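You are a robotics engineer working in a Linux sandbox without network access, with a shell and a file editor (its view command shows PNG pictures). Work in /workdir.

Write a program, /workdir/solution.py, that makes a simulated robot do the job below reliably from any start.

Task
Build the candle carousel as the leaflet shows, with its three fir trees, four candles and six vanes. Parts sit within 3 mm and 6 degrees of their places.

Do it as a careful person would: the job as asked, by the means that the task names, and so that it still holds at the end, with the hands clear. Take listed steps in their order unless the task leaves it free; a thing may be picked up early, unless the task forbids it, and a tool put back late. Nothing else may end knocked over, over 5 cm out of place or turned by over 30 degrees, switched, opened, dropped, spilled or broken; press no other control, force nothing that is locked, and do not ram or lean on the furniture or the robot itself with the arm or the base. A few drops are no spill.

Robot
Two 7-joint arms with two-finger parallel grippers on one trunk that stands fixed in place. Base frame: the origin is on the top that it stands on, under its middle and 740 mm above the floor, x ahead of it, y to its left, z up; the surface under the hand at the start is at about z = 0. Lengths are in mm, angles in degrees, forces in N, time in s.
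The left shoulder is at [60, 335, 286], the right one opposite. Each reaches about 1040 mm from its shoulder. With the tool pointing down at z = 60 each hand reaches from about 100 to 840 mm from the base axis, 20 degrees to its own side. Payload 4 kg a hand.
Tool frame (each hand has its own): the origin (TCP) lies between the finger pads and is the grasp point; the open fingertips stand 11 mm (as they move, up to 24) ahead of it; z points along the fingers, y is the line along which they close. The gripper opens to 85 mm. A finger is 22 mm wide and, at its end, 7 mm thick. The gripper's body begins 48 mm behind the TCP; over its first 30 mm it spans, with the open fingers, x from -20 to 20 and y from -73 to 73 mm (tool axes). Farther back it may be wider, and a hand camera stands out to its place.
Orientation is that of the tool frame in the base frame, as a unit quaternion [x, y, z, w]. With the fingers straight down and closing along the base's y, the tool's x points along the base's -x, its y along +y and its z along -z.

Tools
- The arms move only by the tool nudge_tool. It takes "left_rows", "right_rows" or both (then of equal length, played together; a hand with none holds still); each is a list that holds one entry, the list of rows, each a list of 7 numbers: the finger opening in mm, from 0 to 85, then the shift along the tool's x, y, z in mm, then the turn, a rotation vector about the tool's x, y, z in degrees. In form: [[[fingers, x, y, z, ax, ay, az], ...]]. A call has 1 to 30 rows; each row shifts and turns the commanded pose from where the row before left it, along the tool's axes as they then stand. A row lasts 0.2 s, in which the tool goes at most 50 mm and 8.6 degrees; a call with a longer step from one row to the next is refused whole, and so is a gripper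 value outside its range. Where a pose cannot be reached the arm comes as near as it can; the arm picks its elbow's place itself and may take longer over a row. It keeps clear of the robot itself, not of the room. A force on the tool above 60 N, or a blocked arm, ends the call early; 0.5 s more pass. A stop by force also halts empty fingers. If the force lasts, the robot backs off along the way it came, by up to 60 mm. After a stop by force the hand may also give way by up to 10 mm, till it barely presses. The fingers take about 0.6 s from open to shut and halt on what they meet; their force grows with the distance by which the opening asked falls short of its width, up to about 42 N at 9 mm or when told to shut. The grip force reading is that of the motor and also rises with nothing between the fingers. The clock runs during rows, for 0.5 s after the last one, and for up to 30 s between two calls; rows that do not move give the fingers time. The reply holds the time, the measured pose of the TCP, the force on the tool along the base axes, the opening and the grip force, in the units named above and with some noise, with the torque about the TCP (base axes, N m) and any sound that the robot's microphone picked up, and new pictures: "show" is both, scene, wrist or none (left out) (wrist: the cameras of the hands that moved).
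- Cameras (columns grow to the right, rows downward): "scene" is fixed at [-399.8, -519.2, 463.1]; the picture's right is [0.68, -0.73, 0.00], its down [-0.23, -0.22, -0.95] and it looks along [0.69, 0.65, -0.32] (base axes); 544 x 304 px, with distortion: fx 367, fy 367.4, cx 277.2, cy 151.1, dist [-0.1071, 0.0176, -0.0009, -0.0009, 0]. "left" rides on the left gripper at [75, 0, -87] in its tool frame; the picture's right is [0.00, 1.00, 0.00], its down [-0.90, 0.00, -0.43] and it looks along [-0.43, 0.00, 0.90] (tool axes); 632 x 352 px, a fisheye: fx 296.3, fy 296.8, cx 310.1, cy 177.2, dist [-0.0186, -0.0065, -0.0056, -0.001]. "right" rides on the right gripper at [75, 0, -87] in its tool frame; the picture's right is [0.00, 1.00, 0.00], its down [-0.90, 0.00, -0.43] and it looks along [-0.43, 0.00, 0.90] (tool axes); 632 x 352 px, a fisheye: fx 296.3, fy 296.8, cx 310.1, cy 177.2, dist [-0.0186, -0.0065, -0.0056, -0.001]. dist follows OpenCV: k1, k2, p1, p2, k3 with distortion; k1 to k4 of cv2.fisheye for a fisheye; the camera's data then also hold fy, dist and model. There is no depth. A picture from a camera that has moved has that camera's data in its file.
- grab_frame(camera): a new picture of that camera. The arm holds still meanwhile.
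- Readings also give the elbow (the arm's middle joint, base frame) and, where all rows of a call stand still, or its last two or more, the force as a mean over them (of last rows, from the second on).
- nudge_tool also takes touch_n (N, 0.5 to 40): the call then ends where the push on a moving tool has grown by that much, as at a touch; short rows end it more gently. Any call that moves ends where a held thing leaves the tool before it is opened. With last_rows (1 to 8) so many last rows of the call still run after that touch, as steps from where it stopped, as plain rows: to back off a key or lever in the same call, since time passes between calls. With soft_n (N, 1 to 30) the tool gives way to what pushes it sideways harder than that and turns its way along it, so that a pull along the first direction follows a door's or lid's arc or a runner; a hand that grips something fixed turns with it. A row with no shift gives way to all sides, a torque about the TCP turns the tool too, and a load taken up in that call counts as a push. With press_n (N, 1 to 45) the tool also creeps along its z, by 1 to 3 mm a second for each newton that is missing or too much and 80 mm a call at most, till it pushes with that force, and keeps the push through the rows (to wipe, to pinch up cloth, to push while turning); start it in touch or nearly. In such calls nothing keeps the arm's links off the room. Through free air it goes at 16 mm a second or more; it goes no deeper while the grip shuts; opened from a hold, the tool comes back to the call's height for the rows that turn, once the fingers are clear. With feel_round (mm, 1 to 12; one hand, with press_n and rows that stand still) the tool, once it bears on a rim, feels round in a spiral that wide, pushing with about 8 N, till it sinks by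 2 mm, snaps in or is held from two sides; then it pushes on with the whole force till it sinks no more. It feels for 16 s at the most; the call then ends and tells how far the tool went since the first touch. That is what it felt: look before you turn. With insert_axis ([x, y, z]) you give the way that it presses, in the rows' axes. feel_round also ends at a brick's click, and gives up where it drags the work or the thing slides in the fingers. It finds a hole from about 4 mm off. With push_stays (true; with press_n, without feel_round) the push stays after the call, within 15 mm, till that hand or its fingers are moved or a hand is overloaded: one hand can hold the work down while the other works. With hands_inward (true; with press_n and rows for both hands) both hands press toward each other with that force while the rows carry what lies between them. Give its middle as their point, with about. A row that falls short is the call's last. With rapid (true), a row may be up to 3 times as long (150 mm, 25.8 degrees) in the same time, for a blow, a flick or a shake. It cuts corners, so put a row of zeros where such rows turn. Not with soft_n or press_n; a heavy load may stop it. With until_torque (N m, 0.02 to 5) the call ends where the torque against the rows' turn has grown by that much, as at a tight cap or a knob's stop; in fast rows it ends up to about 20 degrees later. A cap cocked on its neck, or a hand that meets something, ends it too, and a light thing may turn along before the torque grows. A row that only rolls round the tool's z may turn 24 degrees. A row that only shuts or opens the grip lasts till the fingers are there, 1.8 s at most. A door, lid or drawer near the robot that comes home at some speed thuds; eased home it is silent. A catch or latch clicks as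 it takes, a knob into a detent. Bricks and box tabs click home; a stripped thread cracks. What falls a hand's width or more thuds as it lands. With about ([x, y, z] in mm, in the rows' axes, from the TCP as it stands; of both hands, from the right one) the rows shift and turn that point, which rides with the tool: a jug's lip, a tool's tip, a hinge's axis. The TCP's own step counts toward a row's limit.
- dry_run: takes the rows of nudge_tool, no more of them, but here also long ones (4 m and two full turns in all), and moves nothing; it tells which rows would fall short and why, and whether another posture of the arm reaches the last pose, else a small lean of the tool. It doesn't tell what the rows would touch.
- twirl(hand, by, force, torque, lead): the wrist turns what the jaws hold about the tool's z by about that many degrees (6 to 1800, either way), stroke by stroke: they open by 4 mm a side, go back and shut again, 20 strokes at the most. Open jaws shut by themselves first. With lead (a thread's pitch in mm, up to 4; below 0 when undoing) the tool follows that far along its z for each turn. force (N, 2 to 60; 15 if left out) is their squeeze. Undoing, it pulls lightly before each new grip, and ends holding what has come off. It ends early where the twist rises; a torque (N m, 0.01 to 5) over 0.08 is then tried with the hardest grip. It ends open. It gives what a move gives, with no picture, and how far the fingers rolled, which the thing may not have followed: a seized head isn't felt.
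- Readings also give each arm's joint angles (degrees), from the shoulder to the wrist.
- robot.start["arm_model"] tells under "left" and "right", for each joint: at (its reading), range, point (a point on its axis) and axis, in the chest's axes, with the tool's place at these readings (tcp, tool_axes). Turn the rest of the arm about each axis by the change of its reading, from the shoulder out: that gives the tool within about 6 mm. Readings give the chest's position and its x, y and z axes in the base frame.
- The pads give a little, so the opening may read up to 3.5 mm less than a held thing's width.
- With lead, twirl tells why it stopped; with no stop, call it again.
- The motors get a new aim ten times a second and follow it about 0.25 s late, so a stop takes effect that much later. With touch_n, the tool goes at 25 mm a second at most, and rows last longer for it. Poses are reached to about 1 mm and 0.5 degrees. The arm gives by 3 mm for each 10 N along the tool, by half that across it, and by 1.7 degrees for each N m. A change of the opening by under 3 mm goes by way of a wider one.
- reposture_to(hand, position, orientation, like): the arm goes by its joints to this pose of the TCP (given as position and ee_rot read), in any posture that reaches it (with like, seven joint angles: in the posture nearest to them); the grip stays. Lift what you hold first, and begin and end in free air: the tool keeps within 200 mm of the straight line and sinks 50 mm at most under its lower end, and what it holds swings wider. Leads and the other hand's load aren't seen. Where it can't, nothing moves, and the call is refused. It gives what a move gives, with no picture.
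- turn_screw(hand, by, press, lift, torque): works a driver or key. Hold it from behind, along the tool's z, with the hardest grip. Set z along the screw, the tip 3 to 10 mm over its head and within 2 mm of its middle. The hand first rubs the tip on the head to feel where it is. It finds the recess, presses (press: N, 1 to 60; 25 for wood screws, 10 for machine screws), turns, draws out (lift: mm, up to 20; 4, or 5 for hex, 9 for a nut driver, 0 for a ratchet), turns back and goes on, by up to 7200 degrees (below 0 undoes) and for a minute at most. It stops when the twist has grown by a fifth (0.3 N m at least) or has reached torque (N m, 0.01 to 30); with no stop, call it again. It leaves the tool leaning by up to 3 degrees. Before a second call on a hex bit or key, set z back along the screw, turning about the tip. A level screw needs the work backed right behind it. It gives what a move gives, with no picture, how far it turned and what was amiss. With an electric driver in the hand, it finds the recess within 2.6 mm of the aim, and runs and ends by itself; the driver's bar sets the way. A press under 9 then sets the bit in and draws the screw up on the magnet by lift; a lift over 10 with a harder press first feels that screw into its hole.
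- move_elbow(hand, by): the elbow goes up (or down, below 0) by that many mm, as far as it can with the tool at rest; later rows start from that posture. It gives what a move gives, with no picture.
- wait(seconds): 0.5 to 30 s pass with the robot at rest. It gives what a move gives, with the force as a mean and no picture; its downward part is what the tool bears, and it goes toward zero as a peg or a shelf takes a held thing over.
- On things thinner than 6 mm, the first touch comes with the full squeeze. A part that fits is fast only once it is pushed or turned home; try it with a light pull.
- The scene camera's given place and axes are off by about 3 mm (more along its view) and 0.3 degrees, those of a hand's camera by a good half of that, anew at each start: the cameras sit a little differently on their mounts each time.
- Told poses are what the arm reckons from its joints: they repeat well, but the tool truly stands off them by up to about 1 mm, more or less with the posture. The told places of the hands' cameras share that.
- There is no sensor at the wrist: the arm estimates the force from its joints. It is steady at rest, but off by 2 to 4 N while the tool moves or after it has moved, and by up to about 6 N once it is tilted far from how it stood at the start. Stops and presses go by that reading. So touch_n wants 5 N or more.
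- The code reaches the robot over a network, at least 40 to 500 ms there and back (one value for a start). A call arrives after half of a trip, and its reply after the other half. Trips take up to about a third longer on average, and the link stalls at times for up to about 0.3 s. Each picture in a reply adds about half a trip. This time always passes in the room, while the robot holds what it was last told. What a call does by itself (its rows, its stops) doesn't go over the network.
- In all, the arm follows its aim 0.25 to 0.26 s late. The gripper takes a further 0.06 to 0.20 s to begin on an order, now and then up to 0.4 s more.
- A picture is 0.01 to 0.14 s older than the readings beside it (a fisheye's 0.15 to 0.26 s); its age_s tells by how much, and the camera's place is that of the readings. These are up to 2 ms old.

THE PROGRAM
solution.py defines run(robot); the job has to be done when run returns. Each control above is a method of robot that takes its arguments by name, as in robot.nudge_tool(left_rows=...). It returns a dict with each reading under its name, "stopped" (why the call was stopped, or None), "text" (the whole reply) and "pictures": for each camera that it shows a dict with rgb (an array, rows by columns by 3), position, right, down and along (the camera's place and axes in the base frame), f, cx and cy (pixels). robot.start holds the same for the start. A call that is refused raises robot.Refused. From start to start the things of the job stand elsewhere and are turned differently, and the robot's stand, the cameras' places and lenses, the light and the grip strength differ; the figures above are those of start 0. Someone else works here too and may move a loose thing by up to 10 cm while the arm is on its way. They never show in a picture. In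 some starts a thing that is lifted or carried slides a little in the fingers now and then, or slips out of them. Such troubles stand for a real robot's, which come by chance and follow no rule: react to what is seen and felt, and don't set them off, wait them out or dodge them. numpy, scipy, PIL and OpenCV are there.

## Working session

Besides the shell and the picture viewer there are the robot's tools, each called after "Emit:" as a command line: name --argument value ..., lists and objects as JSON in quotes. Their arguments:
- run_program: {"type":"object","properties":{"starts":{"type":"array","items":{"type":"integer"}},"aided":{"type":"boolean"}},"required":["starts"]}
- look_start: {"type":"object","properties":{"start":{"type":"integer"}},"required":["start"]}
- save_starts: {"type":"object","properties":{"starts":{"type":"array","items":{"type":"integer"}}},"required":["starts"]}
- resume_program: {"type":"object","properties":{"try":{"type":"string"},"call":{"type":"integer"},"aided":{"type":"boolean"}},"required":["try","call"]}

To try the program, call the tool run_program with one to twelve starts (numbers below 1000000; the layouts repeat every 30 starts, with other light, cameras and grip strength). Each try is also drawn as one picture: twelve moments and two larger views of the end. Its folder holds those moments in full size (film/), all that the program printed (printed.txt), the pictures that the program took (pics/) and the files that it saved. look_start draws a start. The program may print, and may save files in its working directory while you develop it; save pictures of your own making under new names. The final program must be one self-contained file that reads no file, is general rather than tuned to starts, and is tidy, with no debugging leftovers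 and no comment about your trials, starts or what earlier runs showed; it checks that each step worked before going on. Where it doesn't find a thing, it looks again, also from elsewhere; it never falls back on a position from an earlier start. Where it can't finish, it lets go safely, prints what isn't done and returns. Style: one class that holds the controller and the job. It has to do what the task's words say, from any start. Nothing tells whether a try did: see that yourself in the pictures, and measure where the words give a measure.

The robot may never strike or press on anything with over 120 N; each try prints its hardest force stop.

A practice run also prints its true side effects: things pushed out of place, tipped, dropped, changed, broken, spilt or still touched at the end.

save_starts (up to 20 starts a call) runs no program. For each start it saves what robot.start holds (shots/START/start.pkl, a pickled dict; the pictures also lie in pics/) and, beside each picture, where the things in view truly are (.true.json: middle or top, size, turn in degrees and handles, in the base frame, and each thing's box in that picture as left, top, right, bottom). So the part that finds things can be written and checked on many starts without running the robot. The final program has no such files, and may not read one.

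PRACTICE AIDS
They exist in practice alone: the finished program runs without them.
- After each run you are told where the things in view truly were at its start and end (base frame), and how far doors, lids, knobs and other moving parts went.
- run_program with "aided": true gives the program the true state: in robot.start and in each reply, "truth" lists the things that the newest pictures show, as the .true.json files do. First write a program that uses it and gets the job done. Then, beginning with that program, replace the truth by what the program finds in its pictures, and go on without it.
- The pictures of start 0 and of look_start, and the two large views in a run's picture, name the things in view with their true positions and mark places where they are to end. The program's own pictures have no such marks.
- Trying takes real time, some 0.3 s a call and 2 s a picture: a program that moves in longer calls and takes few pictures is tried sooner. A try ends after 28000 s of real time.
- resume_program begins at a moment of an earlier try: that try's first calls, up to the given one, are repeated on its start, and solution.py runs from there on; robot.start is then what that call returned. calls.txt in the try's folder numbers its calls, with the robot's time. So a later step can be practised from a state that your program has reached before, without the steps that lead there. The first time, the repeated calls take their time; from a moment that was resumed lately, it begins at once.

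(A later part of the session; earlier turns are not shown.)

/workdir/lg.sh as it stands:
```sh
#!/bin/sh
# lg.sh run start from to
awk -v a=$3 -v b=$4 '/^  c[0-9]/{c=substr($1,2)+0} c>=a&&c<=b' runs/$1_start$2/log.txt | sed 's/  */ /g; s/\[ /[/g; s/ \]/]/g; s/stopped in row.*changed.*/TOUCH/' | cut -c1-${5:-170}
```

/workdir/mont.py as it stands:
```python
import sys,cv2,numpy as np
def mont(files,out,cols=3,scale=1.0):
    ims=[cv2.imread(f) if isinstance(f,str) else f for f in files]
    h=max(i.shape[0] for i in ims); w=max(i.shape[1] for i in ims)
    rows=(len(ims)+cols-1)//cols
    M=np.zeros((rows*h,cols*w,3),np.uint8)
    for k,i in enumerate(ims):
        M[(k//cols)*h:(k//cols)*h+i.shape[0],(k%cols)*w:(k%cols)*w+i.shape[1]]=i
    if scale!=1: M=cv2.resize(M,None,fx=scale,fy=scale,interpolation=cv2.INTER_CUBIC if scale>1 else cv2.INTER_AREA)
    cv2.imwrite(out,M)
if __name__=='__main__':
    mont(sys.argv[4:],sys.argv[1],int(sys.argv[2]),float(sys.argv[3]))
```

Emit:
run_program --starts '[129,91,98,145,81,90,149,100,71,73,94,102]'

```text
start 129: the program ran to its end; ended at 1132 s after 618 calls; force stops 0; side effects: none; picture: runs/017_start129/film.png
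truly, at the start (base frame, mm): carousel base middle [279.0, 105.0, 112.0], turned 88.0 degrees; carousel turntable middle [469.0, -130.0, 17.0], turned -90.0 degrees; wooden fir tree middle [457.0, 81.0, 35.0], turned 176.0 degrees; wooden fir tree middle [356.0, -372.0, 35.0], turned 4.0 degrees; wooden fir tree middle [237.0, -95.0, 35.0], turned -2.0 degrees; brass candle socket middle [441.0, 211.0, 15.0], turned 90.0 degrees; small red candle middle [311.0, -57.0, 47.0], turned -97.0 degrees; brass candle socket middle [368.0, -112.0, 15.0], turned 85.0 degrees; small red candle middle [305.0, -107.0, 47.0], turned -97.0 degrees; brass candle socket middle [410.0, -306.0, 15.0], turned -35.0 degrees; small red candle middle [299.0, -157.0, 47.0], turned -97.0 degrees; brass candle socket middle [606.0, -192.0, 15.0], turned -90.0 degrees; small red candle middle [294.0, -207.0, 47.0], turned -97.0 degrees; turned column middle [596.0, 447.0, 55.0], turned 28.0 degrees; fan hub middle [474.0, 379.0, 21.0], turned -9.0 degrees; fan vane middle [230.0, 450.0, 11.0], turned 180.0 degrees
truly, at the end (base frame, mm): carousel base middle [279.0, 105.0, 112.0], turned 88.0 degrees; carousel turntable middle [278.0, 105.0, 49.0], turned 125.0 degrees; wooden fir tree middle [260.0, 66.0, 71.0], turned 31.0 degrees; wooden fir tree middle [253.0, 141.0, 71.0], turned 39.0 degrees; wooden fir tree middle [321.0, 108.0, 71.0], turned 3.0 degrees; brass candle socket middle [342.0, 38.0, 31.0], turned 53.0 degrees; small red candle middle [211.0, 41.0, 63.0], turned -8.0 degrees; brass candle socket middle [211.0, 41.0, 31.0], turned 112.0 degrees; brass candle socket middle [215.0, 172.0, 31.0], turned -61.0 degrees; small red candle middle [215.0, 173.0, 63.0],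 turned -8.0 degrees; turned column middle [279.0, 105.0, 121.0], turned -61.0 degrees; fan hub middle [278.0, 105.0, 197.0], turned -91.0 degrees; fan vane middle [345.0, 66.0, 198.0], turned -31.0 degrees; fan vane middle [280.0, 183.0, 198.0], turned 89.0 degrees; fan vane middle [346.0, 143.0, 198.0], turned 29.0 degrees; fan vane middle [277.0, 28.0, 198.0], turned -91.0 degrees

start 91: the program ran to its end; ended at 1383 s after 690 calls; force stops 0; side effects: none; picture: runs/017_start91/film.png
truly, at the start (base frame, mm): carousel base middle [379.0, 22.0, 112.0], turned -93.0 degrees; carousel turntable middle [439.0, -194.0, 17.0], turned -97.0 degrees; wooden fir tree middle [409.0, -330.0, 35.0], turned 135.0 degrees; wooden fir tree middle [488.0, -320.0, 35.0], turned -69.0 degrees; wooden fir tree middle [430.0, -414.0, 35.0], turned 109.0 degrees; brass candle socket middle [222.0, -387.0, 15.0], turned 166.0 degrees; small red candle middle [275.0, -166.0, 47.0], turned -87.0 degrees; brass candle socket middle [620.0, -202.0, 15.0], turned -57.0 degrees; small red candle middle [278.0, -216.0, 47.0], turned -87.0 degrees; brass candle socket middle [218.0, -13.0, 15.0], turned 1.0 degrees; small red candle middle [281.0, -266.0, 47.0], turned -87.0 degrees; brass candle socket middle [634.0, -300.0, 15.0], turned -172.0 degrees; small red candle middle [284.0, -316.0, 47.0], turned -87.0 degrees; turned column middle [466.0, 353.0, 55.0], turned 78.0 degrees; fan hub middle [472.0, 224.0, 21.0], turned 83.0 degrees; fan vane middle [181.0, 393.0, 11.0], turned 78.0 degrees
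truly, at the end (base frame, mm): carousel base middle [379.0, 22.0, 112.0], turned -93.0 degrees; carousel turntable middle [380.0, 22.0, 49.0], turned -3.0 degrees; wooden fir tree middle [422.0, 20.0, 71.0], turned 102.0 degrees; wooden fir tree middle [360.0, 60.0, 71.0], turned 49.0 degrees; wooden fir tree middle [356.0, -15.0, 71.0], turned -133.0 degrees; brass candle socket middle [442.0, -46.0, 31.0], turned 103.0 degrees; small red candle middle [442.0, -46.0, 63.0], turned -119.0 degrees; brass candle socket middle [447.0, 84.0, 31.0], turned 31.0 degrees; small red candle middle [311.0, -40.0, 63.0], turned 1.0 degrees; brass candle socket middle [311.0, -40.0, 31.0], turned 30.0 degrees; small red candle middle [316.0, 90.0, 63.0], turned -59.0 degrees; brass candle socket middle [317.0, 90.0, 31.0], turned 36.0 degrees; small red candle middle [447.0, 85.0, 63.0], turned 1.0 degrees; turned column middle [379.0, 22.0, 121.0], turned 13.0 degrees; fan hub middle [380.0, 21.0, 197.0], turned 86.0 degrees; fan vane middle [374.0, -56.0, 198.0], turned -94.0 degrees

start 98: the program ran to its end; ended at 1710 s after 846 calls; force stops 0; side effects: none; picture: runs/017_start98/film.png
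truly, at the start (base frame, mm): carousel base middle [376.0, -47.0, 112.0], turned -97.0 degrees; carousel turntable middle [427.0, -307.0, 17.0], turned 86.0 degrees; wooden fir tree middle [362.0, -488.0, 35.0], turned 41.0 degrees; wooden fir tree middle [617.0, -385.0, 35.0], turned 49.0 degrees; wooden fir tree middle [629.0, -452.0, 35.0], turned -171.0 degrees; brass candle socket middle [178.0, -175.0, 15.0], turned -73.0 degrees; small red candle middle [267.0, -270.0, 47.0], turned -85.0 degrees; brass candle socket middle [584.0, -323.0, 15.0], turned 126.0 degrees; small red candle middle [271.0, -320.0, 47.0], turned -85.0 degrees; brass candle socket middle [223.0, -487.0, 15.0], turned 118.0 degrees; small red candle middle [275.0, -370.0, 47.0], turned -85.0 degrees; brass candle socket middle [445.0, -424.0, 15.0], turned 72.0 degrees; small red candle middle [279.0, -419.0, 47.0], turned -85.0 degrees; turned column middle [659.0, 280.0, 55.0], turned 47.0 degrees; fan hub middle [494.0, 190.0, 21.0], turned -97.0 degrees; fan vane middle [172.0, 280.0, 11.0], turned -135.0 degrees
truly, at the end (base frame, mm): carousel base middle [376.0, -47.0, 112.0], turned -97.0 degrees; carousel turntable middle [376.0, -46.0, 49.0], turned 143.0 degrees; wooden fir tree middle [415.0, -30.0, 71.0], turned 0.0 degrees; wooden fir tree middle [370.0, -89.0, 71.0], turned 41.0 degrees; wooden fir tree middle [341.0, -20.0, 71.0], turned 61.0 degrees; brass candle socket middle [449.0, 10.0, 31.0], turned 9.0 degrees; small red candle middle [433.0, -120.0, 63.0], turned -153.0 degrees; brass candle socket middle [304.0, -103.0, 31.0], turned -123.0 degrees; small red candle middle [304.0, -103.0, 63.0], turned -93.0 degrees; small red candle middle [450.0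, 10.0, 63.0], turned -28.0 degrees; brass candle socket middle [319.0, 27.0, 31.0], turned -132.0 degrees; small red candle middle [319.0, 27.0, 63.0], turned -33.0 degrees; fan hub middle [376.0, -46.0, 197.0], turned -98.0 degrees; fan vane middle [387.0, 31.0, 198.0], turned 82.0 degrees; fan vane middle [305.0, -76.0, 198.0], turned -158.0 degrees; fan vane middle [366.0, -123.0, 198.0], turned -98.0 degrees

start 145: the program ran to its end; ended at 2376 s after 962 calls; force stops 0; side effects: none; picture: runs/017_start145/film.png
truly, at the start (base frame, mm): carousel base middle [383.0, 33.0, 112.0], turned -92.0 degrees; carousel turntable middle [445.0, -212.0, 17.0], turned 102.0 degrees; wooden fir tree middle [589.0, -300.0, 35.0], turned 87.0 degrees; wooden fir tree middle [574.0, -243.0, 35.0], turned 159.0 degrees; wooden fir tree middle [410.0, -334.0, 35.0], turned -169.0 degrees; brass candle socket middle [159.0, 100.0, 15.0], turned -1.0 degrees; small red candle middle [281.0, -157.0, 47.0], turned -94.0 degrees; brass candle socket middle [173.0, 26.0, 15.0], turned -35.0 degrees; small red candle middle [278.0, -207.0, 47.0], turned -94.0 degrees; brass candle socket middle [181.0, -37.0, 15.0], turned 38.0 degrees; small red candle middle [275.0, -256.0, 47.0], turned -94.0 degrees; brass candle socket middle [697.0, -339.0, 15.0], turned -69.0 degrees; small red candle middle [272.0, -306.0, 47.0], turned -94.0 degrees; turned column middle [651.0, 311.0, 55.0], turned -104.0 degrees; fan hub middle [479.0, 220.0, 21.0], turned -169.0 degrees; fan vane middle [325.0, 512.0, 11.0], turned 94.0 degrees
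truly, at the end (base frame, mm): carousel base middle [383.0, 33.0, 112.0], turned -92.0 degrees; carousel turntable middle [383.0, 34.0, 49.0], turned 179.0 degrees; wooden fir tree middle [406.0, 71.0, 71.0], turned 22.0 degrees; wooden fir tree middle [404.0, -4.0, 71.0], turned 6.0 degrees; wooden fir tree middle [340.0, 35.0, 71.0], turned -49.0 degrees; brass candle socket middle [320.0, 101.0, 31.0], turned 112.0 degrees; small red candle middle [319.0, 101.0, 63.0], turned 6.0 degrees; brass candle socket middle [315.0, -29.0, 31.0], turned -9.0 degrees; turned column middle [382.0, 33.0, 121.0], turned -100.0 degrees; fan hub middle [383.0, 33.0, 197.0], turned 153.0 degrees; fan vane middle [379.0, 110.0, 198.0], turned 93.0 degrees; fan vane middle [448.0, 76.0, 198.0], turned 33.0 degrees; fan vane middle [114.0, 364.0, 13.0], turned 53.0 degrees; fan vane middle [314.0, 68.0, 198.0], turned 153.0 degrees; fan vane middle [318.0, -9.0, 198.0], turned -147.0 degrees; fan vane middle [387.0, -44.0, 198.0], turned -87.0 degrees

start 81: the program ran to its end; ended at 1471 s after 707 calls; force stops 0; side effects: none; picture: runs/017_start81/film.png
truly, at the start (base frame, mm): carousel base middle [348.0, 81.0, 112.0], turned -81.0 degrees; carousel turntable middle [397.0, -150.0, 17.0], turned -91.0 degrees; wooden fir tree middle [540.0, -193.0, 35.0], turned -103.0 degrees; wooden fir tree middle [276.0, -111.0, 35.0], turned -52.0 degrees; wooden fir tree middle [435.0, -316.0, 35.0], turned 12.0 degrees; brass candle socket middle [287.0, -261.0, 15.0], turned 66.0 degrees; small red candle middle [181.0, -94.0, 47.0], turned -78.0 degrees; brass candle socket middle [102.0, 38.0, 15.0], turned 67.0 degrees; small red candle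 middle [191.0, -143.0, 47.0], turned -78.0 degrees; brass candle socket middle [314.0, -352.0, 15.0], turned -174.0 degrees; small red candle middle [201.0, -192.0, 47.0], turned -78.0 degrees; brass candle socket middle [497.0, -301.0, 15.0], turned -63.0 degrees; small red candle middle [211.0, -241.0, 47.0], turned -78.0 degrees; turned column middle [148.0, 312.0, 55.0], turned 7.0 degrees; fan hub middle [441.0, 281.0, 21.0], turned -99.0 degrees; fan vane middle [137.0, 443.0, 11.0], turned 16.0 degrees
truly, at the end (base frame, mm): carousel base middle [347.0, 82.0, 112.0], turned -81.0 degrees; carousel turntable middle [348.0, 82.0, 49.0], turned -15.0 degrees; wooden fir tree middle [317.0, 51.0, 71.0], turned -148.0 degrees; wooden fir tree middle [336.0, 124.0, 71.0], turned 90.0 degrees; brass candle socket middle [422.0, 27.0, 31.0], turned 15.0 degrees; small red candle middle [422.0, 26.0, 63.0], turned -40.0 degrees; brass candle socket middle [402.0, 156.0, 31.0], turned 105.0 degrees; small red candle middle [293.0, 6.0, 63.0], turned -70.0 degrees; brass candle socket middle [273.0, 137.0, 31.0], turned -75.0 degrees; small red candle middle [403.0, 156.0, 63.0], turned -9.0 degrees; brass candle socket middle [293.0, 7.0, 31.0], turned 33.0 degrees; small red candle middle [273.0, 137.0, 63.0], turned -10.0 degrees; turned column middle [348.0, 82.0, 121.0], turned 91.0 degrees; fan hub middle [348.0, 82.0, 197.0], turned -173.0 degrees; fan vane middle [425.0, 92.0, 198.0], turned 7.0 degrees; fan vane middle [377.0, 153.0, 198.0], turned 67.0 degrees

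start 90: the program ran to its end; ended at 1357 s after 704 calls; force stops 0; side effects: none; picture: runs/017_start90/film.png
truly, at the start (base frame, mm): carousel base middle [380.0, 181.0, 112.0], turned -90.0 degrees; carousel turntable middle [457.0, -91.0, 17.0], turned -87.0 degrees; wooden fir tree middle [569.0, -281.0, 35.0], turned -174.0 degrees; wooden fir tree middle [414.0, -299.0, 35.0], turned 0.0 degrees; wooden fir tree middle [343.0, -102.0, 35.0], turned -3.0 degrees; brass candle socket middle [282.0, -173.0, 15.0], turned 47.0 degrees; small red candle middle [130.0, 27.0, 47.0], turned -56.0 degrees; brass candle socket middle [370.0, -194.0, 15.0], turned -7.0 degrees; small red candle middle [158.0, -14.0, 47.0], turned -56.0 degrees; brass candle socket middle [296.0, 6.0, 15.0], turned 145.0 degrees; small red candle middle [186.0, -55.0, 47.0], turned -56.0 degrees; brass candle socket middle [620.0, -164.0, 15.0], turned -147.0 degrees; small red candle middle [214.0, -97.0, 47.0], turned -56.0 degrees; turned column middle [465.0, 515.0, 55.0], turned 34.0 degrees; fan hub middle [493.0, 371.0, 21.0], turned -98.0 degrees; fan vane middle [195.0, 352.0, 11.0], turned -94.0 degrees
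truly, at the end (base frame, mm): carousel base middle [380.0, 181.0, 112.0], turned -90.0 degrees; carousel turntable middle [380.0, 181.0, 49.0], turned -91.0 degrees; wooden fir tree middle [342.0, 204.0, 71.0], turned -55.0 degrees; wooden fir tree middle [379.0, 138.0, 71.0], turned 179.0 degrees; wooden fir tree middle [418.0, 202.0, 71.0], turned -35.0 degrees; small red candle middle [445.0, 115.0, 63.0], turned -26.0 degrees; brass candle socket middle [314.0, 116.0, 31.0], turned 143.0 degrees; small red candle middle [314.0, 116.0, 63.0], turned -26.0 degrees; brass candle socket middle [445.0, 115.0, 31.0], turned 177.0 degrees; small red candle middle [445.0, 245.0, 63.0], turned 64.0 degrees; brass candle socket middle [315.0, 247.0, 31.0], turned -171.0 degrees; small red candle middle [315.0, 247.0, 63.0], turned 34.0 degrees; turned column middle [380.0, 180.0, 121.0], turned 7.0 degrees; fan hub middle [379.0, 181.0, 197.0], turned -90.0 degrees; fan vane middle [446.0, 219.0, 198.0], turned 30.0 degrees; fan vane middle [312.0, 142.0, 198.0], turned -150.0 degrees

start 149: the program ran to its end; ended at 1335 s after 704 calls; force stops 0; side effects: none; picture: runs/017_start149/film.png
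truly, at the start (base frame, mm): carousel base middle [327.0, 87.0, 112.0], turned -92.0 degrees; carousel turntable middle [388.0, -131.0, 17.0], turned -103.0 degrees; wooden fir tree middle [611.0, -187.0, 35.0], turned 71.0 degrees; wooden fir tree middle [391.0, -295.0, 35.0], turned 73.0 degrees; wooden fir tree middle [399.0, -365.0, 35.0], turned -72.0 degrees; brass candle socket middle [268.0, -185.0, 15.0], turned -156.0 degrees; small red candle middle [166.0, -27.0, 47.0], turned -103.0 degrees; brass candle socket middle [283.0, -295.0, 15.0], turned 148.0 degrees; small red candle middle [155.0, -76.0, 47.0], turned -103.0 degrees; brass candle socket middle [480.0, -275.0, 15.0], turned -140.0 degrees; small red candle middle [144.0, -124.0, 47.0], turned -103.0 degrees; brass candle socket middle [33.0, -242.0, 15.0], turned 59.0 degrees; small red candle middle [133.0, -173.0, 47.0], turned -103.0 degrees; turned column middle [442.0, 422.0, 55.0], turned -42.0 degrees; fan hub middle [454.0, 310.0, 21.0], turned -90.0 degrees; fan vane middle [148.0, 481.0, 11.0], turned -138.0 degrees
truly, at the end (base frame, mm): carousel base middle [328.0, 87.0, 112.0], turned -92.0 degrees; carousel turntable middle [328.0, 88.0, 49.0], turned -2.0 degrees; wooden fir tree middle [308.0, 126.0, 71.0], turned -51.0 degrees; wooden fir tree middle [371.0, 85.0, 71.0], turned 10.0 degrees; wooden fir tree middle [305.0, 51.0, 71.0], turned 54.0 degrees; brass candle socket middle [391.0, 21.0, 31.0], turned -127.0 degrees; brass candle socket middle [265.0, 154.0, 31.0], turned -111.0 degrees; small red candle middle [395.0, 150.0, 63.0], turned -14.0 degrees; brass candle socket middle [395.0, 150.0, 31.0], turned 60.0 degrees; small red candle middle [265.0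, 155.0, 63.0], turned -103.0 degrees; turned column middle [327.0, 88.0, 121.0], turned -133.0 degrees; fan hub middle [328.0, 88.0, 197.0], turned -93.0 degrees; fan vane middle [323.0, 10.0, 198.0], turned -93.0 degrees; fan vane middle [332.0, 165.0, 198.0], turned 87.0 degrees; fan vane middle [397.0, 123.0, 198.0], turned 27.0 degrees; fan vane middle [258.0, 53.0, 198.0], turned -153.0 degrees

start 100: the program ran to its end; ended at 1247 s after 660 calls; force stops 0; side effects: none; picture: runs/017_start100/film.png
truly, at the start (base frame, mm): carousel base middle [391.0, -46.0, 112.0], turned -84.0 degrees; carousel turntable middle [454.0, -333.0, 17.0], turned -100.0 degrees; wooden fir tree middle [596.0, -368.0, 35.0], turned 99.0 degrees; wooden fir tree middle [328.0, -470.0, 35.0], turned -153.0 degrees; wooden fir tree middle [595.0, -306.0, 35.0], turned 37.0 degrees; brass candle socket middle [224.0, -216.0, 15.0], turned 62.0 degrees; small red candle middle [319.0, -217.0, 47.0], turned -95.0 degrees; brass candle socket middle [681.0, -328.0, 15.0], turned 33.0 degrees; small red candle middle [315.0, -267.0, 47.0], turned -95.0 degrees; brass candle socket middle [641.0, -496.0, 15.0], turned 139.0 degrees; small red candle middle [311.0, -317.0, 47.0], turned -95.0 degrees; brass candle socket middle [421.0, -473.0, 15.0], turned 67.0 degrees; small red candle middle [307.0, -366.0, 47.0], turned -95.0 degrees; turned column middle [513.0, 292.0, 55.0], turned 80.0 degrees; fan hub middle [494.0, 177.0, 21.0], turned -85.0 degrees; fan vane middle [460.0, 302.0, 11.0], turned 74.0 degrees
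truly, at the end (base frame, mm): carousel base middle [391.0, -46.0, 112.0], turned -84.0 degrees; carousel turntable middle [391.0, -46.0, 49.0], turned -25.0 degrees; wooden fir tree middle [356.0, -71.0, 71.0], turned 164.0 degrees; wooden fir tree middle [431.0, -64.0, 71.0], turned 153.0 degrees; wooden fir tree middle [387.0, -4.0, 71.0], turned -138.0 degrees; brass candle socket middle [449.0, 26.0, 31.0], turned 126.0 degrees; small red candle middle [333.0, -118.0, 63.0], turned -89.0 degrees; brass candle socket middle [463.0, -104.0, 31.0], turned 102.0 degrees; small red candle middle [463.0, -105.0, 63.0], turned -29.0 degrees; brass candle socket middle [333.0, -118.0, 31.0], turned 116.0 degrees; small red candle middle [449.0, 26.0, 63.0], turned 1.0 degrees; brass candle socket middle [319.0, 12.0, 31.0], turned 162.0 degrees; small red candle middle [320.0, 12.0, 63.0], turned 32.0 degrees; turned column middle [391.0, -46.0, 121.0], turned 58.0 degrees; fan hub middle [391.0, -46.0, 197.0], turned -84.0 degrees; fan vane middle [400.0, -123.0, 198.0], turned -84.0 degrees

start 71: the program ran to its end; ended at 1682 s after 745 calls; force stops 0; side effects: none; picture: runs/017_start71/film.png
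truly, at the start (base frame, mm): carousel base middle [394.0, 83.0, 112.0], turned -85.0 degrees; carousel turntable middle [445.0, -154.0, 17.0], turned -99.0 degrees; wooden fir tree middle [603.0, -162.0, 35.0], turned 82.0 degrees; wooden fir tree middle [531.0, -309.0, 35.0], turned 101.0 degrees; wooden fir tree middle [474.0, -318.0, 35.0], turned 24.0 degrees; brass candle socket middle [237.0, -148.0, 15.0], turned -97.0 degrees; small red candle middle [311.0, -91.0, 47.0], turned -86.0 degrees; brass candle socket middle [398.0, -330.0, 15.0], turned -107.0 degrees; small red candle middle [314.0, -141.0, 47.0], turned -86.0 degrees; brass candle socket middle [675.0, -171.0, 15.0], turned 178.0 degrees; small red candle middle [318.0, -191.0, 47.0], turned -86.0 degrees; brass candle socket middle [165.0, -218.0, 15.0], turned 7.0 degrees; small red candle middle [321.0, -241.0, 47.0], turned -86.0 degrees; turned column middle [305.0, 518.0, 55.0], turned -30.0 degrees; fan hub middle [486.0, 304.0, 21.0], turned -96.0 degrees; fan vane middle [520.0, 431.0, 11.0], turned 2.0 degrees
truly, at the end (base frame, mm): carousel base middle [394.0, 83.0, 112.0], turned -85.0 degrees; carousel turntable middle [395.0, 84.0, 49.0], turned -24.0 degrees; wooden fir tree middle [434.0, 65.0, 71.0], turned 117.0 degrees; wooden fir tree middle [390.0, 127.0, 71.0], turned 167.0 degrees; wooden fir tree middle [360.0, 58.0, 71.0], turned 90.0 degrees; brass candle socket middle [454.0, 154.0, 31.0], turned -63.0 degrees; small red candle middle [335.0, 12.0, 63.0], turned -103.0 degrees; brass candle socket middle [324.0, 143.0, 31.0], turned -1.0 degrees; small red candle middle [465.0, 24.0, 63.0], turned -111.0 degrees; brass candle socket middle [335.0, 12.0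, 31.0], turned 176.0 degrees; small red candle middle [323.0, 143.0, 63.0], turned -21.0 degrees; brass candle socket middle [465.0, 24.0, 31.0], turned -48.0 degrees; small red candle middle [455.0, 154.0, 63.0], turned -111.0 degrees; turned column middle [394.0, 83.0, 121.0], turned -64.0 degrees; fan hub middle [395.0, 83.0, 197.0], turned -175.0 degrees; fan vane middle [427.0, 153.0, 198.0], turned 65.0 degrees

start 73: the program ran to its end; ended at 1881 s after 833 calls; force stops 0; side effects: none; picture: runs/017_start73/film.png
truly, at the start (base frame, mm): carousel base middle [363.0, 44.0, 112.0], turned -87.0 degrees; carousel turntable middle [464.0, -162.0, 17.0], turned -92.0 degrees; wooden fir tree middle [354.0, -243.0, 35.0], turned 164.0 degrees; wooden fir tree middle [409.0, -324.0, 35.0], turned -124.0 degrees; wooden fir tree middle [605.0, -227.0, 35.0], turned -113.0 degrees; brass candle socket middle [277.0, -405.0, 15.0], turned 140.0 degrees; small red candle middle [286.0, -119.0, 47.0], turned -88.0 degrees; brass candle socket middle [485.0, -374.0, 15.0], turned -95.0 degrees; small red candle middle [288.0, -169.0, 47.0], turned -88.0 degrees; brass candle socket middle [364.0, -159.0, 15.0], turned 178.0 degrees; small red candle middle [290.0, -219.0, 47.0], turned -88.0 degrees; brass candle socket middle [208.0, -100.0, 15.0], turned 158.0 degrees; small red candle middle [292.0, -269.0, 47.0], turned -88.0 degrees; turned column middle [472.0, 391.0, 55.0], turned 81.0 degrees; fan hub middle [498.0, 289.0, 21.0], turned -88.0 degrees; fan vane middle [184.0, 71.0, 11.0], turned -90.0 degrees
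truly, at the end (base frame, mm): carousel base middle [363.0, 44.0, 112.0], turned -87.0 degrees; carousel turntable middle [363.0, 44.0, 49.0], turned -87.0 degrees; wooden fir tree middle [366.0, 1.0, 71.0], turned 47.0 degrees; wooden fir tree middle [399.0, 67.0, 71.0], turned -63.0 degrees; wooden fir tree middle [324.0, 63.0, 71.0], turned 100.0 degrees; brass candle socket middle [295.0, 106.0, 31.0], turned -157.0 degrees; brass candle socket middle [301.0, -25.0, 31.0], turned 56.0 degrees; small red candle middle [431.0, -17.0, 63.0], turned -115.0 degrees; brass candle socket middle [425.0, 112.0, 31.0], turned -129.0 degrees; small red candle middle [294.0, 106.0, 63.0], turned -55.0 degrees; brass candle socket middle [431.0, -17.0, 31.0], turned -18.0 degrees; small red candle middle [425.0, 113.0, 63.0], turned -85.0 degrees; turned column middle [363.0, 43.0, 121.0], turned 62.0 degrees; fan hub middle [363.0, 44.0, 197.0], turned -86.0 degrees; fan vane middle [299.0, 1.0, 198.0], turned -146.0 degrees; fan vane middle [358.0, 121.0, 198.0], turned 94.0 degrees

start 94: the program ran to its end; ended at 1299 s after 612 calls; force stops 0; side effects: none; picture: runs/017_start94/film.png
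truly, at the start (base frame, mm): carousel base middle [379.0, 45.0, 112.0], turned -90.0 degrees; carousel turntable middle [404.0, -207.0, 17.0], turned 8.0 degrees; wooden fir tree middle [593.0, -201.0, 35.0], turned 123.0 degrees; wooden fir tree middle [546.0, -303.0, 35.0], turned -91.0 degrees; wooden fir tree middle [446.0, -399.0, 35.0], turned -128.0 degrees; brass candle socket middle [201.0, 55.0, 15.0], turned 166.0 degrees; small red candle middle [250.0, -120.0, 47.0], turned -91.0 degrees; brass candle socket middle [137.0, -42.0, 15.0], turned 17.0 degrees; small red candle middle [249.0, -170.0, 47.0], turned -91.0 degrees; brass candle socket middle [236.0, -344.0, 15.0], turned -93.0 degrees; small red candle middle [249.0, -220.0, 47.0], turned -91.0 degrees; brass candle socket middle [414.0, -319.0, 15.0], turned -140.0 degrees; small red candle middle [248.0, -270.0, 47.0], turned -91.0 degrees; turned column middle [506.0, 493.0, 55.0], turned 62.0 degrees; fan hub middle [587.0, 381.0, 21.0], turned -91.0 degrees; fan vane middle [347.0, 430.0, 29.0], turned 79.0 degrees
truly, at the end (base frame, mm): carousel base middle [379.0, 45.0, 112.0], turned -90.0 degrees; carousel turntable middle [379.0, 45.0, 49.0], turned 90.0 degrees; wooden fir tree middle [380.0, 89.0, 71.0], turned 29.0 degrees; wooden fir tree middle [342.0, 24.0, 71.0], turned -8.0 degrees; brass candle socket middle [314.0, -19.0, 31.0], turned 169.0 degrees; small red candle middle [313.0, -19.0, 63.0], turned -91.0 degrees; brass candle socket middle [313.0, 111.0, 31.0], turned -57.0 degrees; small red candle middle [444.0, -19.0, 63.0], turned -91.0 degrees; brass candle socket middle [444.0, -19.0, 31.0], turned 176.0 degrees; small red candle middle [445.0, 110.0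, 63.0], turned -1.0 degrees; brass candle socket middle [445.0, 110.0, 31.0], turned -48.0 degrees; small red candle middle [313.0, 111.0, 63.0], turned -1.0 degrees; turned column middle [379.0, 45.0, 121.0], turned -23.0 degrees; fan hub middle [379.0, 45.0, 197.0], turned 179.0 degrees; fan vane middle [457.0, 43.0, 198.0], turned -1.0 degrees; fan vane middle [339.0, -21.0, 198.0], turned -121.0 degrees

start 102: the program ran to its end; ended at 1404 s after 703 calls; force stops 0; side effects: none; picture: runs/017_start102/film.png
truly, at the start (base frame, mm): carousel base middle [398.0, -50.0, 112.0], turned -97.0 degrees; carousel turntable middle [469.0, -280.0, 17.0], turned -90.0 degrees; wooden fir tree middle [606.0, -309.0, 35.0], turned -17.0 degrees; wooden fir tree middle [243.0, -350.0, 35.0], turned -166.0 degrees; wooden fir tree middle [589.0, -424.0, 35.0], turned -127.0 degrees; brass candle socket middle [129.0, -168.0, 15.0], turned 76.0 degrees; small red candle middle [355.0, -226.0, 47.0], turned -95.0 degrees; brass candle socket middle [430.0, -511.0, 15.0], turned 139.0 degrees; small red candle middle [351.0, -276.0, 47.0], turned -95.0 degrees; brass candle socket middle [476.0, -443.0, 15.0], turned 7.0 degrees; small red candle middle [346.0, -326.0, 47.0], turned -95.0 degrees; brass candle socket middle [489.0, -391.0, 15.0], turned -61.0 degrees; small red candle middle [341.0, -376.0, 47.0], turned -95.0 degrees; turned column middle [705.0, 247.0, 55.0], turned -130.0 degrees; fan hub middle [495.0, 161.0, 21.0], turned -91.0 degrees; fan vane middle [151.0, 242.0, 11.0], turned -13.0 degrees
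truly, at the end (base frame, mm): carousel base middle [346.0, -13.0, 112.0], turned -90.0 degrees; carousel turntable middle [346.0, -13.0, 49.0], turned 120.0 degrees; wooden fir tree middle [324.0, 25.0, 71.0], turned -167.0 degrees; wooden fir tree middle [389.0, -13.0, 71.0], turned -137.0 degrees; wooden fir tree middle [324.0, -50.0, 71.0], turned 23.0 degrees; brass candle socket middle [411.0, 52.0, 31.0], turned 126.0 degrees; small red candle middle [411.0, -78.0, 63.0], turned -96.0 degrees; brass candle socket middle [280.0, -78.0, 31.0], turned -132.0 degrees; small red candle middle [280.0, -78.0, 63.0], turned -6.0 degrees; brass candle socket middle [280.0, 52.0, 31.0], turned -173.0 degrees; small red candle middle [411.0, 53.0, 63.0], turned -95.0 degrees; brass candle socket middle [411.0, -78.0, 31.0], turned -144.0 degrees; small red candle middle [280.0, 52.0, 63.0], turned -5.0 degrees; turned column middle [346.0, -13.0, 121.0], turned 157.0 degrees; fan hub middle [346.0, -13.0, 197.0], turned -151.0 degrees; fan vane middle [279.0, 26.0, 198.0], turned 149.0 degrees
```

```bash
cd /workdir; python3 st.py 017 | cut -c1-200
```

```text
== 017_start100
  c177 358s r rep [ 683.3 -330.2 110.2] err [ 0. -0.1 -0.7] F [1.5 0.3 0.4] gap 39.7 !!arm 13
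  c178 359s r gl [ 683.3 -330.2 110.2] err [ 0. -0.3 0.7] F [ 0.2 0.4 -1.3] gap 48.7 !!arm 14
  220 locate socket 0.32 [0.5 0.1 0.5] [ 0. -0.  0.]
  658 !! inspected: least 0.52 turntable, highest 1.5 socket vanes [181.5 181.7 183.4 183. 182.4 182.1]
  660 !! The carousel is built.
  END 1247 s sim, 1527 s real, 660 calls | in 20 meet 9 setd 0 ref 0 candle@234:-3.5/3
== 017_start102
  49 SEEK got 0.65 [ 350.2 -280.3 -0. ] [ 0. 0. -0.] cpu 3
  62 locate base 0.00 [0. 0. 0.] [0. 0. 0.]
  62 !! Setback: the base is not where it should be
  77 SEEK got 0.84 [346. -12.7 -1.1] [-0.1 -0. -0. ] cpu 3
  c172 383s l rep [ 127.7 -167.5 110.1] err [-0.2 0.5 -0.6] F [ 0.1 -0.8 1.7] gap 48.3 !!arm 14
  c175 389s l gl {'touch_n': 9} [ 128.9 -167.1 40.3] err [ 0.3 0.3 -0.7] F [ 0.9 -0.2 -0.3] gap 48.3 !!arm 7
  c176 390s l gl [ 128.9 -167.1 40.3] err [ 0.3 0.2 -0.4] F [ 0.4 -0.3 0.1] gap 27.5 !!arm 7
  c177 392s l gl [ 128.9 -167.1 110.3] err [ 0.1 0.6 -0.2] F [ 0.4 -0.3 -0.4] gap 27.5 !!arm 15
  290 grip candle 0.98 [ 1.5 -0.1 -4.3] [-0.4  1.5  0. ]
  701 !! inspected: least 0.50 tree, highest 1.7 socket vanes [183. 183.1 182.4 182.4 182.4 183.4]
  703 !! The carousel is built.
  END 1404 s sim, 1678 s real, 703 calls | in 20 meet 8 setd 0 ref 0 candle@296:-4.3/3
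== 017_start129
  52 locate turntable 0.81 [-0.7 -0.  -1.1] [-0.   0.   6.3]
  616 !! inspected: least 0.47 vane, highest 1.8 socket vanes [182.5 182.6 183.4 183.4 183.1 182.4]
  618 !! The carousel is built.
  END 1132 s sim, 1385 s real, 618 calls | in 20 meet 7 setd 0 ref 0
== 017_start145
  c48 140s r gl {'touch_n': 9} [375.5 33.6 65.1] err [0.5 0.3 5.3] F [-1. -1.4 6.5] gap 28.1 !!arm 12
  c49 142s r gl [376. 33.9 70.4] err [ 0. 0. -0.1] F [-1.4 -0.7 0.3] gap 38.3 !!arm 12
  117 SEEK got 0.54 [ 612.6 -344.2 20.6] [ 124. 79. -180.] cpu 2
  138 SEEK got 0.56 [ 582.6 -204.3 19.9] [-38.7 79. 180. ] cpu 2
  143 locate tree 0.22 [ 0.9  2.  -0.2] [-0.1 -0.  -0. ]
  374 SEEK got 0.83 [653. 311.5 -0.1] [-0. -0. 0.] cpu 4
  416 locate hub 0.86 [ 0.2  0.2 -0.2] [-0.   0.   7.5]
  500 SEEK got 0.43 [ 80.9 327.1 28.4] [ 53.8 -0. 162.3] cpu 9
  690 !! SHOVE vane [ 80.9 327.1 28.4] [ 53.8 -0. 162.3] False cpu 0
  690 !! Setback: no hand can get at the vane
  712 SEEK got 0.50 [ 81.1 326.9 28.4] [ 54.1 -0. 162.3] cpu 7
  712 !! SHOVE vane [ 81.1 326.9 28.4] [ 54.1 -0. 162.3] False cpu 0
  712 !! Setback: no hand can get at the vane
  731 SEEK got 0.50 [ 81. 327. 28.7] [ 53.9 -0. 162.3] cpu 9
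  731 !! SHOVE vane [ 81. 327. 28.7] [ 53.9 -0. 162.3] False cpu 0
  731 !! Setback: no hand can get at the vane
  750 SEEK got 0.49 [ 80.6 327. 28.3] [ 53.7 -0. 162.3] cpu 8
  750 !! SHOVE vane [ 80.6 327. 28.3] [ 53.7 -0. 162.3] False cpu 0
  769 SEEK got 0.48 [ 80.9 327. 28.6] [ 53.8 -0. 162.3] cpu 7
  769 !! SHOVE vane [ 80.9 327. 28.6] [ 53.8 -0. 162.3] False cpu 0
  788 SEEK got 0.50 [ 80.9 327. 28.5] [ 53.9 -0. 162.3] cpu 7
  788 !! SHOVE vane [ 80.9 327. 28.5] [ 53.9 -0. 162.3] False cpu 0
  807 SEEK got 0.49 [ 80.8 326.9 28.4] [ 53.8 -0. 162.3] cpu 8
  807 !! SHOVE vane [ 80.8 326.9 28.4] [ 53.8 -0. 162.3] False cpu 0
  826 SEEK got 0.50 [ 80.8 326.9 28.6] [ 53.9 -0. 162.3] cpu 8
  826 !! SHOVE vane [ 80.8 326.9 28.6] [ 53.9 -0. 162.3] False cpu 0
  845 SEEK got 0.50 [ 80.9 326.9 28.6] [ 54. -0. 162.3] cpu 7
  845 !! SHOVE vane [ 80.9 326.9 28.6] [ 54. -0. 162.3] False cpu 0
  864 SEEK got 0.50 [ 81. 326.8 28.7] [ 53.9 -0. 162.3] cpu 8
  864 !! SHOVE vane [ 81. 326.8 28.7] [ 53.9 -0. 162.3] False cpu 0
  883 SEEK got 0.50 [ 81.1 326.8 28.6] [ 54. -0. 162.3] cpu 7
  883 !! SHOVE vane [ 81.1 326.8 28.6] [ 54. -0. 162.3] False cpu 0
  902 SEEK got 0.50 [ 80.9 327. 28.5] [ 53.7 -0. 162.3] cpu 8
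  902 !! SHOVE vane [ 80.9 327. 28.5] [ 53.7 -0. 162.3] False cpu 0
  921 SEEK got 0.51 [ 80.9 326.9 28.4] [ 54. -0. 162.3] cpu 9
  921 !! SHOVE vane [ 80.9 326.9 28.4] [ 54. -0. 162.3] False cpu 0
  940 SEEK got 0.50 [ 80.9 327. 28.4] [ 53.9 -0. 162.3] cpu 8
  940 !! SHOVE vane [ 80.9 327. 28.4] [ 53.9 -0. 162.3] False cpu 0
  959 SEEK got 0.49 [ 81.2 326.5 28.8] [ 54.2 -0. 162.3] cpu 7
  959 !! SHOVE vane [ 81.2 326.5 28.8] [ 54.2 -0. 162.3] False cpu 0
  962 !! Not done: 1 x vane not in place.
  END 2376 s sim, 2401 s real, 962 calls | in 19 meet 11 setd 0 ref 0
== 017_start149
 found socket 0.32 [ 32.6 -243.7 -0.9] [-0. 0. -0.]
  c47 128s r gl {'touch_n': 9} [320.1 87.5 105.3] err [-0. 0.2 -1.4] F [-2.2 0.7 2.7] gap 28.0 !!arm 4
  c48 131s r gl {'touch_n': 9} [320.1 87.5 65.4] err [-0. -0.3 4.8] F [-1.9 -0.7 2.4] gap 28.0 stopped in row the force on the tool changed b !!arm -19
  c49 132s r gl [320.1 87.5 70.2] err [ 1.2 -0.1 -0.1] F [-0.9 -0.4 1.5] gap 38.0 !!arm -19
  c50 133s r gl [320.1 87.5 100.2] err [ 1.2 -0.4 -0.1] F [ 0.7 0.2 -0.8] gap 38.0 !!arm 0
  c290 557s l gl {'touch_n': 9} [ 131.8 -172.9 77.7] err [-0.1 0.3 -0.9] F [-1.5 -0.1 0.4] gap 32.5 !!arm 3
  c291 558s l gl [ 131.8 -172.9 77.7] err [-0.4 0.4 0.2] F [-0.9 -0.5 0.5] gap 13.5 !!arm 3
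  c425 792s l gl [242.4 359. 57.6] err [-0.3 -0.2 0.5] F [-2.2 0.9 -1.9] gap 12.0 !!arm 14
  610 grip vane 0.92 [-4.3  0.1  2.7] [-0.  -6.6 -0.2]
  632 SEEK got 0.85 [388.8 -89.4 4.4] [158.3 -5.1 -82. ] cpu 10
  702 !! inspected: least 0.58 tree, highest 0.9 socket vanes [183.6 182.3 181.7 183.2 182.8 183.2]
  704 !! The carousel is built.
  END 1335 s sim, 1633 s real, 704 calls | in 20 meet 10 setd 0 ref 0 vane@412:-1.5/9 vane@586:-0.7/9
== 017_start71
  228 grip candle 0.81 [-8.4 -0.9  7.9] [ -0.2 -15.7   0. ]
  231 grip candle 0.78 [-7.3  0.7  8.8] [ 0.6 -3.7  0.2]
  237 locate candle 0.10 [0. 0. 0.] [0. 0. 0.]
  237 !! Setback: the candle is not where it should be
  260 SEEK got 0.96 [278.4 -93.5 7.3] [160.8 90. 0. ] cpu 6
  480 grip vane 0.92 [-1.7  0.3 -2.1] [-2.5 -4.3  0.6]
  743 !! inspected: least 0.52 tree, highest 1.4 socket vanes [183. 181.1 181.1 182. 181.8 182.5]
  745 !! The carousel is built.
  END 1682 s sim, 1819 s real, 745 calls | in 21 meet 11 setd 0 ref 0 vane@463:-1.6/9 vane@533:-0.2/9
== 017_start73
  41 !! Setback: the right hand did not get hold of the turntable
  52 SEEK got 0.83 [ 460.3 -228.2 0.1] [27.5 -0. 0. ] cpu 19
  72 SEEK got 0.81 [ 460.9 -224.8 0. ] [20.4 0. -0. ] cpu 20
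  353 grip column 0.82 [0.3 0.7 3.8] [-0.4 -0.4  0. ]
  568 SEEK got 0.80 [ 408.9 -148. 28.8] [-59.9 -0. 162.3] cpu 10
  598 grip vane 0.92 [ 6.5 -0.   3.8] [ 0.2  3.9 -0.3]
  632 grip vane 0.75 [-8.7  0.5  7.6] [-1.4 -6.   0.7]
  654 grip vane 0.89 [-5.8 -0.2 -5.4] [-0.7  1.8 -1.5]
  710 grip vane 0.83 [ 1.8  0.2 -2.5] [0.5 5.  0.2]
  831 !! inspected: least 0.45 candle, highest 1.4 socket vanes [183.1 182.4 183.2 182.9 183.5 182.9]
  833 !! The carousel is built.
  END 1881 s sim, 2086 s real, 833 calls | in 20 meet 14 setd 0 ref 4 tree@115:-0.9/9 tree@142:-1.0/9 socket@194:-0.3/9 vane@682:-0.2/9
== 017_start81
  c1 2s l gl [517.9 269.8 400. ] err [-0.3 0.1 0.3] F [0.2 0.4 1.2] gap 85.1 !!arm -28
  c47 134s r gl {'touch_n': 9} [338.7 80.5 65.2] err [0.3 0.2 5.4] F [ 3.3 -3.1 1.2] gap 25.9 stopped in row the force on the tool changed b !!arm -4
  c48 135s r gl [338.7 80.5 70.6] err [-1.3 1.1 -0.1] F [ 2.2 0.4 -0.1] gap 37.6 !!arm -3
  50 locate turntable 0.79 [-0.3  0.1  0.9] [-0.  -0.   6.1]
  216 locate socket 0.41 [-0.  -0.8  0.9] [-0. -0. -0.]
  314 locate base 0.42 [-1.1  1.  -0.1] [-0. -0.  0.]
  705 !! inspected: least 0.47 tree, highest 2.3 socket vanes [183.3 182.6 182. 181.7 182.2 182.2]
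  707 !! The carousel is built.
  END 1471 s sim, 1730 s real, 707 calls | in 20 meet 12 setd 0 ref 0 tree@118:-0.5/9 candle@238:-2.6/3 candle@298:-3.3/3 vane@400:-1.9/9
== 017_start90
  701 !! inspected: least 0.57 turntable, highest 1.8 socket vanes [181.4 182.2 181.6 182.3 182.4 182. ]
  704 !! The carousel is built.
  END 1357 s sim, 1604 s real, 704 calls | in 20 meet 12 setd 0 ref 0 vane@520:-1.8/9
== 017_start91
  c50 137s r gl {'touch_n': 9} [370.7 22.6 66.1] err [ 0.6 -0.8 4.4] F [-1.5 -0.3 6.6] gap 28.0 !!arm 14
  194 grip socket 0.98 [ 0.1  0.2 -6.1] [-0.4 -0.2 -0. ]
  601 grip vane 0.83 [ 4.3 -0.1 -0.5] [ 0.3  9.7 -0.1]
  688 !! inspected: least 0.55 candle, highest 1.3 socket vanes [182.7 182.1 182.7 182.6 182.2 183.5]
  690 !! The carousel is built.
  END 1383 s sim, 1650 s real, 690 calls | in 20 meet 12 setd 0 ref 0 vane@387:0.7/9 vane@552:-0.8/9
== 017_start94
  c49 141s r gl {'touch_n': 9} [371.6 44.2 65.3] err [-0.1 0.5 5.4] F [-3.1 0.5 0.7] gap 27.9 stopped in row the force on the tool changed b !!arm 8
  c50 143s r gl [371.6 44.4 70.7] err [ 0.7 -0.6 0.1] F [-1.5 2. -1.3] gap 38.0 !!arm 8
  610 !! inspected: least 0.51 vane, highest 1.7 socket vanes [181.9 181. 182.2 181.1 182.4 181.7]
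  612 !! The carousel is built.
  END 1299 s sim, 1528 s real, 612 calls | in 20 meet 6 setd 0 ref 0 candle@217:-2.7/3 candle@236:-2.6/3 vane@427:-0.7/9
== 017_start98
  443 SEEK got 0.80 [88.4 81.9 4.2] [ 22.6 -5.1 -82. ] cpu 15
  c448 854s l rep [ 98.7 106.2 149.3] err [-0.4 0.1 -0.1] F [ 0.7 -0.8 0.4] gap 26.1 !!arm 14
  c449 855s l rep [ 98.7 106.2 99.3] err [ 0. 0.1 -0.8] F [0.7 1.3 1.6] gap 26.1 !!arm 15
  c459 894s l rep [ 98. 95. 168.7] err [ 0. 0.1 -0.1] F [-0.6 0.7 -1.7] gap 12.8 !!arm 13
  c584 1141s r gl [ 270.2 -252.4 116.2] err [ 0. 0.1 -0. ] F [ 2.4 0.7 -1. ] gap 24.9 !!arm 10
  638 grip vane 0.83 [ 2.4  0.1 -4.1] [ 0.8  6.1 -0.2]
  641 !! Setback: the right hand did not get to its goal:
  734 SEEK got 0.82 [220.3 -54.8 28.2] [-69.5 0. 162.3] cpu 12
  747 grip vane 0.84 [-11.2   0.1   2.6] [-0.1 31.8  0.6]
  747 LAYDOWN
  766 SEEK got 0.79 [136.2 -71.5 28.8] [-59. -0. 162.3] cpu 14
  844 !! inspected: least 0.53 candle, highest 1.6 socket vanes [181.7 182.2 181.9 181.8 182.7 183.1]
  846 !! The carousel is built.
  END 1710 s sim, 2012 s real, 846 calls | in 20 meet 15 setd 0 ref 0
```

```bash
cd /workdir && sh lg.sh 017 145 468 502 210; python3 vw.py 017:145 $(grep -a ' look' runs/017_start145/log.txt | awk '{sub("c","",$1); if ($1>=476 && $1<=500) print $1}')
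```

```text
 c468 1012s r gl {'touch_n': 9} [345.8 50.9 220.6] err [0.2 0.5 4.2] F [-1.3 -0.4 1.5] gap 12.1 TOUCH
 LOWERED vane height -0.4 calls 3 off [0. -0.5]
 c469 1013s r gl [345.8 50.9 224.8] err [0.3 -0.5 0.3] F [-0.4 -0.4 1.3] gap 22.0 
 c470 1015s r gl [345.8 50.9 254.8] err [-0. -0.6 0.2] F [-0.9 -0.4 0.2] gap 22.0 
 c471 look r
 locate vane merit 0.80 [358. 45.5 181.1] [154.2 -0. -0.] d [1. -0.1 -1.6] [0. 0. -0.8]
 c472 1017s r gl [345.8 50.9 300.3] err [-0.1 0.1 0.4] F [-0.3 0.6 0.] gap 22.0 
PICK vane [185.3 360.5 3.7] left grip 90 [170.9 372. 28.1] [78. -37.9 -151.8] cost 5.7 cpu 0.5
 c473 1020s r rep [469.8 -39.2 433.4] err [0.6 0. 0.4] F [-1.1 -0.1 0.2] gap 22.0 
 c474 1023s r rep [524.4 -181.9 581.9] err [-0.3 -0.1 0.5] F [-2.3 -0.9 0.8] gap 22.0 
 c475 1025s r rep [484.4 -330. 732.3] err [-0.5 0.3 -0.3] F [-0.1 -1.9 2.5] gap 22.0 
 c476 1028s l rep [155.3 230.7 126.5] err [0. -0.1 -0.] F [0.4 0.6 -1.2] gap 20.0 
 c477 1030s l rep [162.7 343.9 128.3] err [0.2 -0.4 -0.2] F [1.1 2.1 -1.7] gap 20.0 
 c478 1032s l rep [273.7 411. 150.1] err [0.2 0.2 0.2] F [-1.4 1.8 -0.5] gap 20.0 
 c479 1034s l rep [170.9 372. 100.1] err [-0.2 0.5 -0.2] F [-0.2 1.6 -0.4] gap 20.0 
 c480 1036s l gl [170.9 372. 100.1] err [-0.2 0.2 -0.2] F [-0.1 1.7 0.3] gap 22.9 
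 c481 look l
 locate vane merit 0.90 [186.1 361. 3.6] [95. -5.1 -82.] d [0.9 0.5 -0.1] [0.1 -0.8 0.1]
 c482 1038s l gl [171.6 372.3 98.1] err [-0.2 0.1 -0.1] F [-0.3 1.3 -0.4] gap 22.9 
 c483 1042s l gl {'touch_n': 9} [171.6 372.3 28.1] err [-0.4 -0.9 1.4] F [-0.2 1. 3.7] gap 22.9 
 c484 1043s l gl [171.2 371.4 29.5] err [0.3 0.3 0.9] F [1. 1. 5.8] gap 14.0 
 c485 1045s l gl [171.2 371.4 99.5] err [0.1 0.4 -0.6] F [0. 1.1 -1.] gap 13.1 
 c486 look l
 grip vane merit 0.98 at [-22.8 21.6 8.2] d [1.8 -0.3 -0.7] [-2. -3.3 -0.8]
MEET left ['[411.7 -126.5 237.8] [-88.3 -64.6 178.4]', '[411.4 -215. 255.9] [-33.5 49.3 -131.1]'] cpu 6.7
 c487 1059s l rep [274.3 409.8 149.5] err [0.2 0.2 -0.3] F [-0.4 1.3 -1.4] gap 13.1 
 c488 1062s l rep [203.1 343.3 154.6] err [0.5 0. 0.1] F [-0.3 0.6 -1.6] gap 13.1 
 c489 1065s l rep [169.6 254.3 172.5] err [4.9 25.1 -6.6] F [-0.3 -0.3 -2.] gap 0.0 stopped (left thing left the tool; the command 
 drift 119 [13.6 16.2 1.4 130.8 -5. 65.7 -39.] [0.7 -0.1 0. 136.1 -72.2 71.6 132.3]
!! Setback: the vane left the left hand
SEEK vane [162.2 249.5 162.6] [61.2 61.7 -52.8]
 c490 1068s l rep [278. 264.1 219.1] err [-0.1 -0.2 0.3] F [0.4 0.7 -0.4] gap 0.0 
 c491 1072s l rep [360. 209.5 310.] err [-0.4 0.2 0.1] F [-1.7 1.3 -1.7] gap 0.0 
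 c492 1074s l gl [360. 209.5 310.] err [-0.5 0.4 -0.2] F [-1.8 1.1 -1.6] gap 85.1 
 c493 look l
 c494 1077s l rep [250. 319.5 310.] err [-0.7 -0. 0.4] F [-1.8 0.4 -1.2] gap 85.1 
 c495 look l
 c496 1080s l rep [223.9 259.2 309.5] err [-0.5 -0.3 -0.5] F [-0.7 0.1 0.2] gap 85.1 
 c497 1082s l rep [180. 209.5 310.] err [-0.5 -0. -0.1] F [-2.9 0.4 -0.6] gap 85.1 
 c498 look l
 c499 1085s l rep [250. 99.5 310.] err [0.8 -0.5 0.] F [-1.8 -0.9 -1.7] gap 85.1 
 c500 look l
SEEK got 0.43 [80.9 327.1 28.4] [53.8 -0. 162.3] cpu 9
!! nopick vane [80.9 327.1 28.4] [53.8 -0. 162.3]
PICK vane [389.9 331.3 15.4] left grip 0 [389.8 317.1 56.7] [89.4 -3. 180.] cost 2.3 cpu 0.2
 c501 1097s l gl [250. 99.5 310.] err [0.4 -0.3 0.1] F [-1.6 -0.7 -1.6] gap 25.9 
 c502 1099s l rep [322.4 150.2 237.] err [-0.5 0. 0.2] F [-1.1 0. -1.3] gap 25.9 
```

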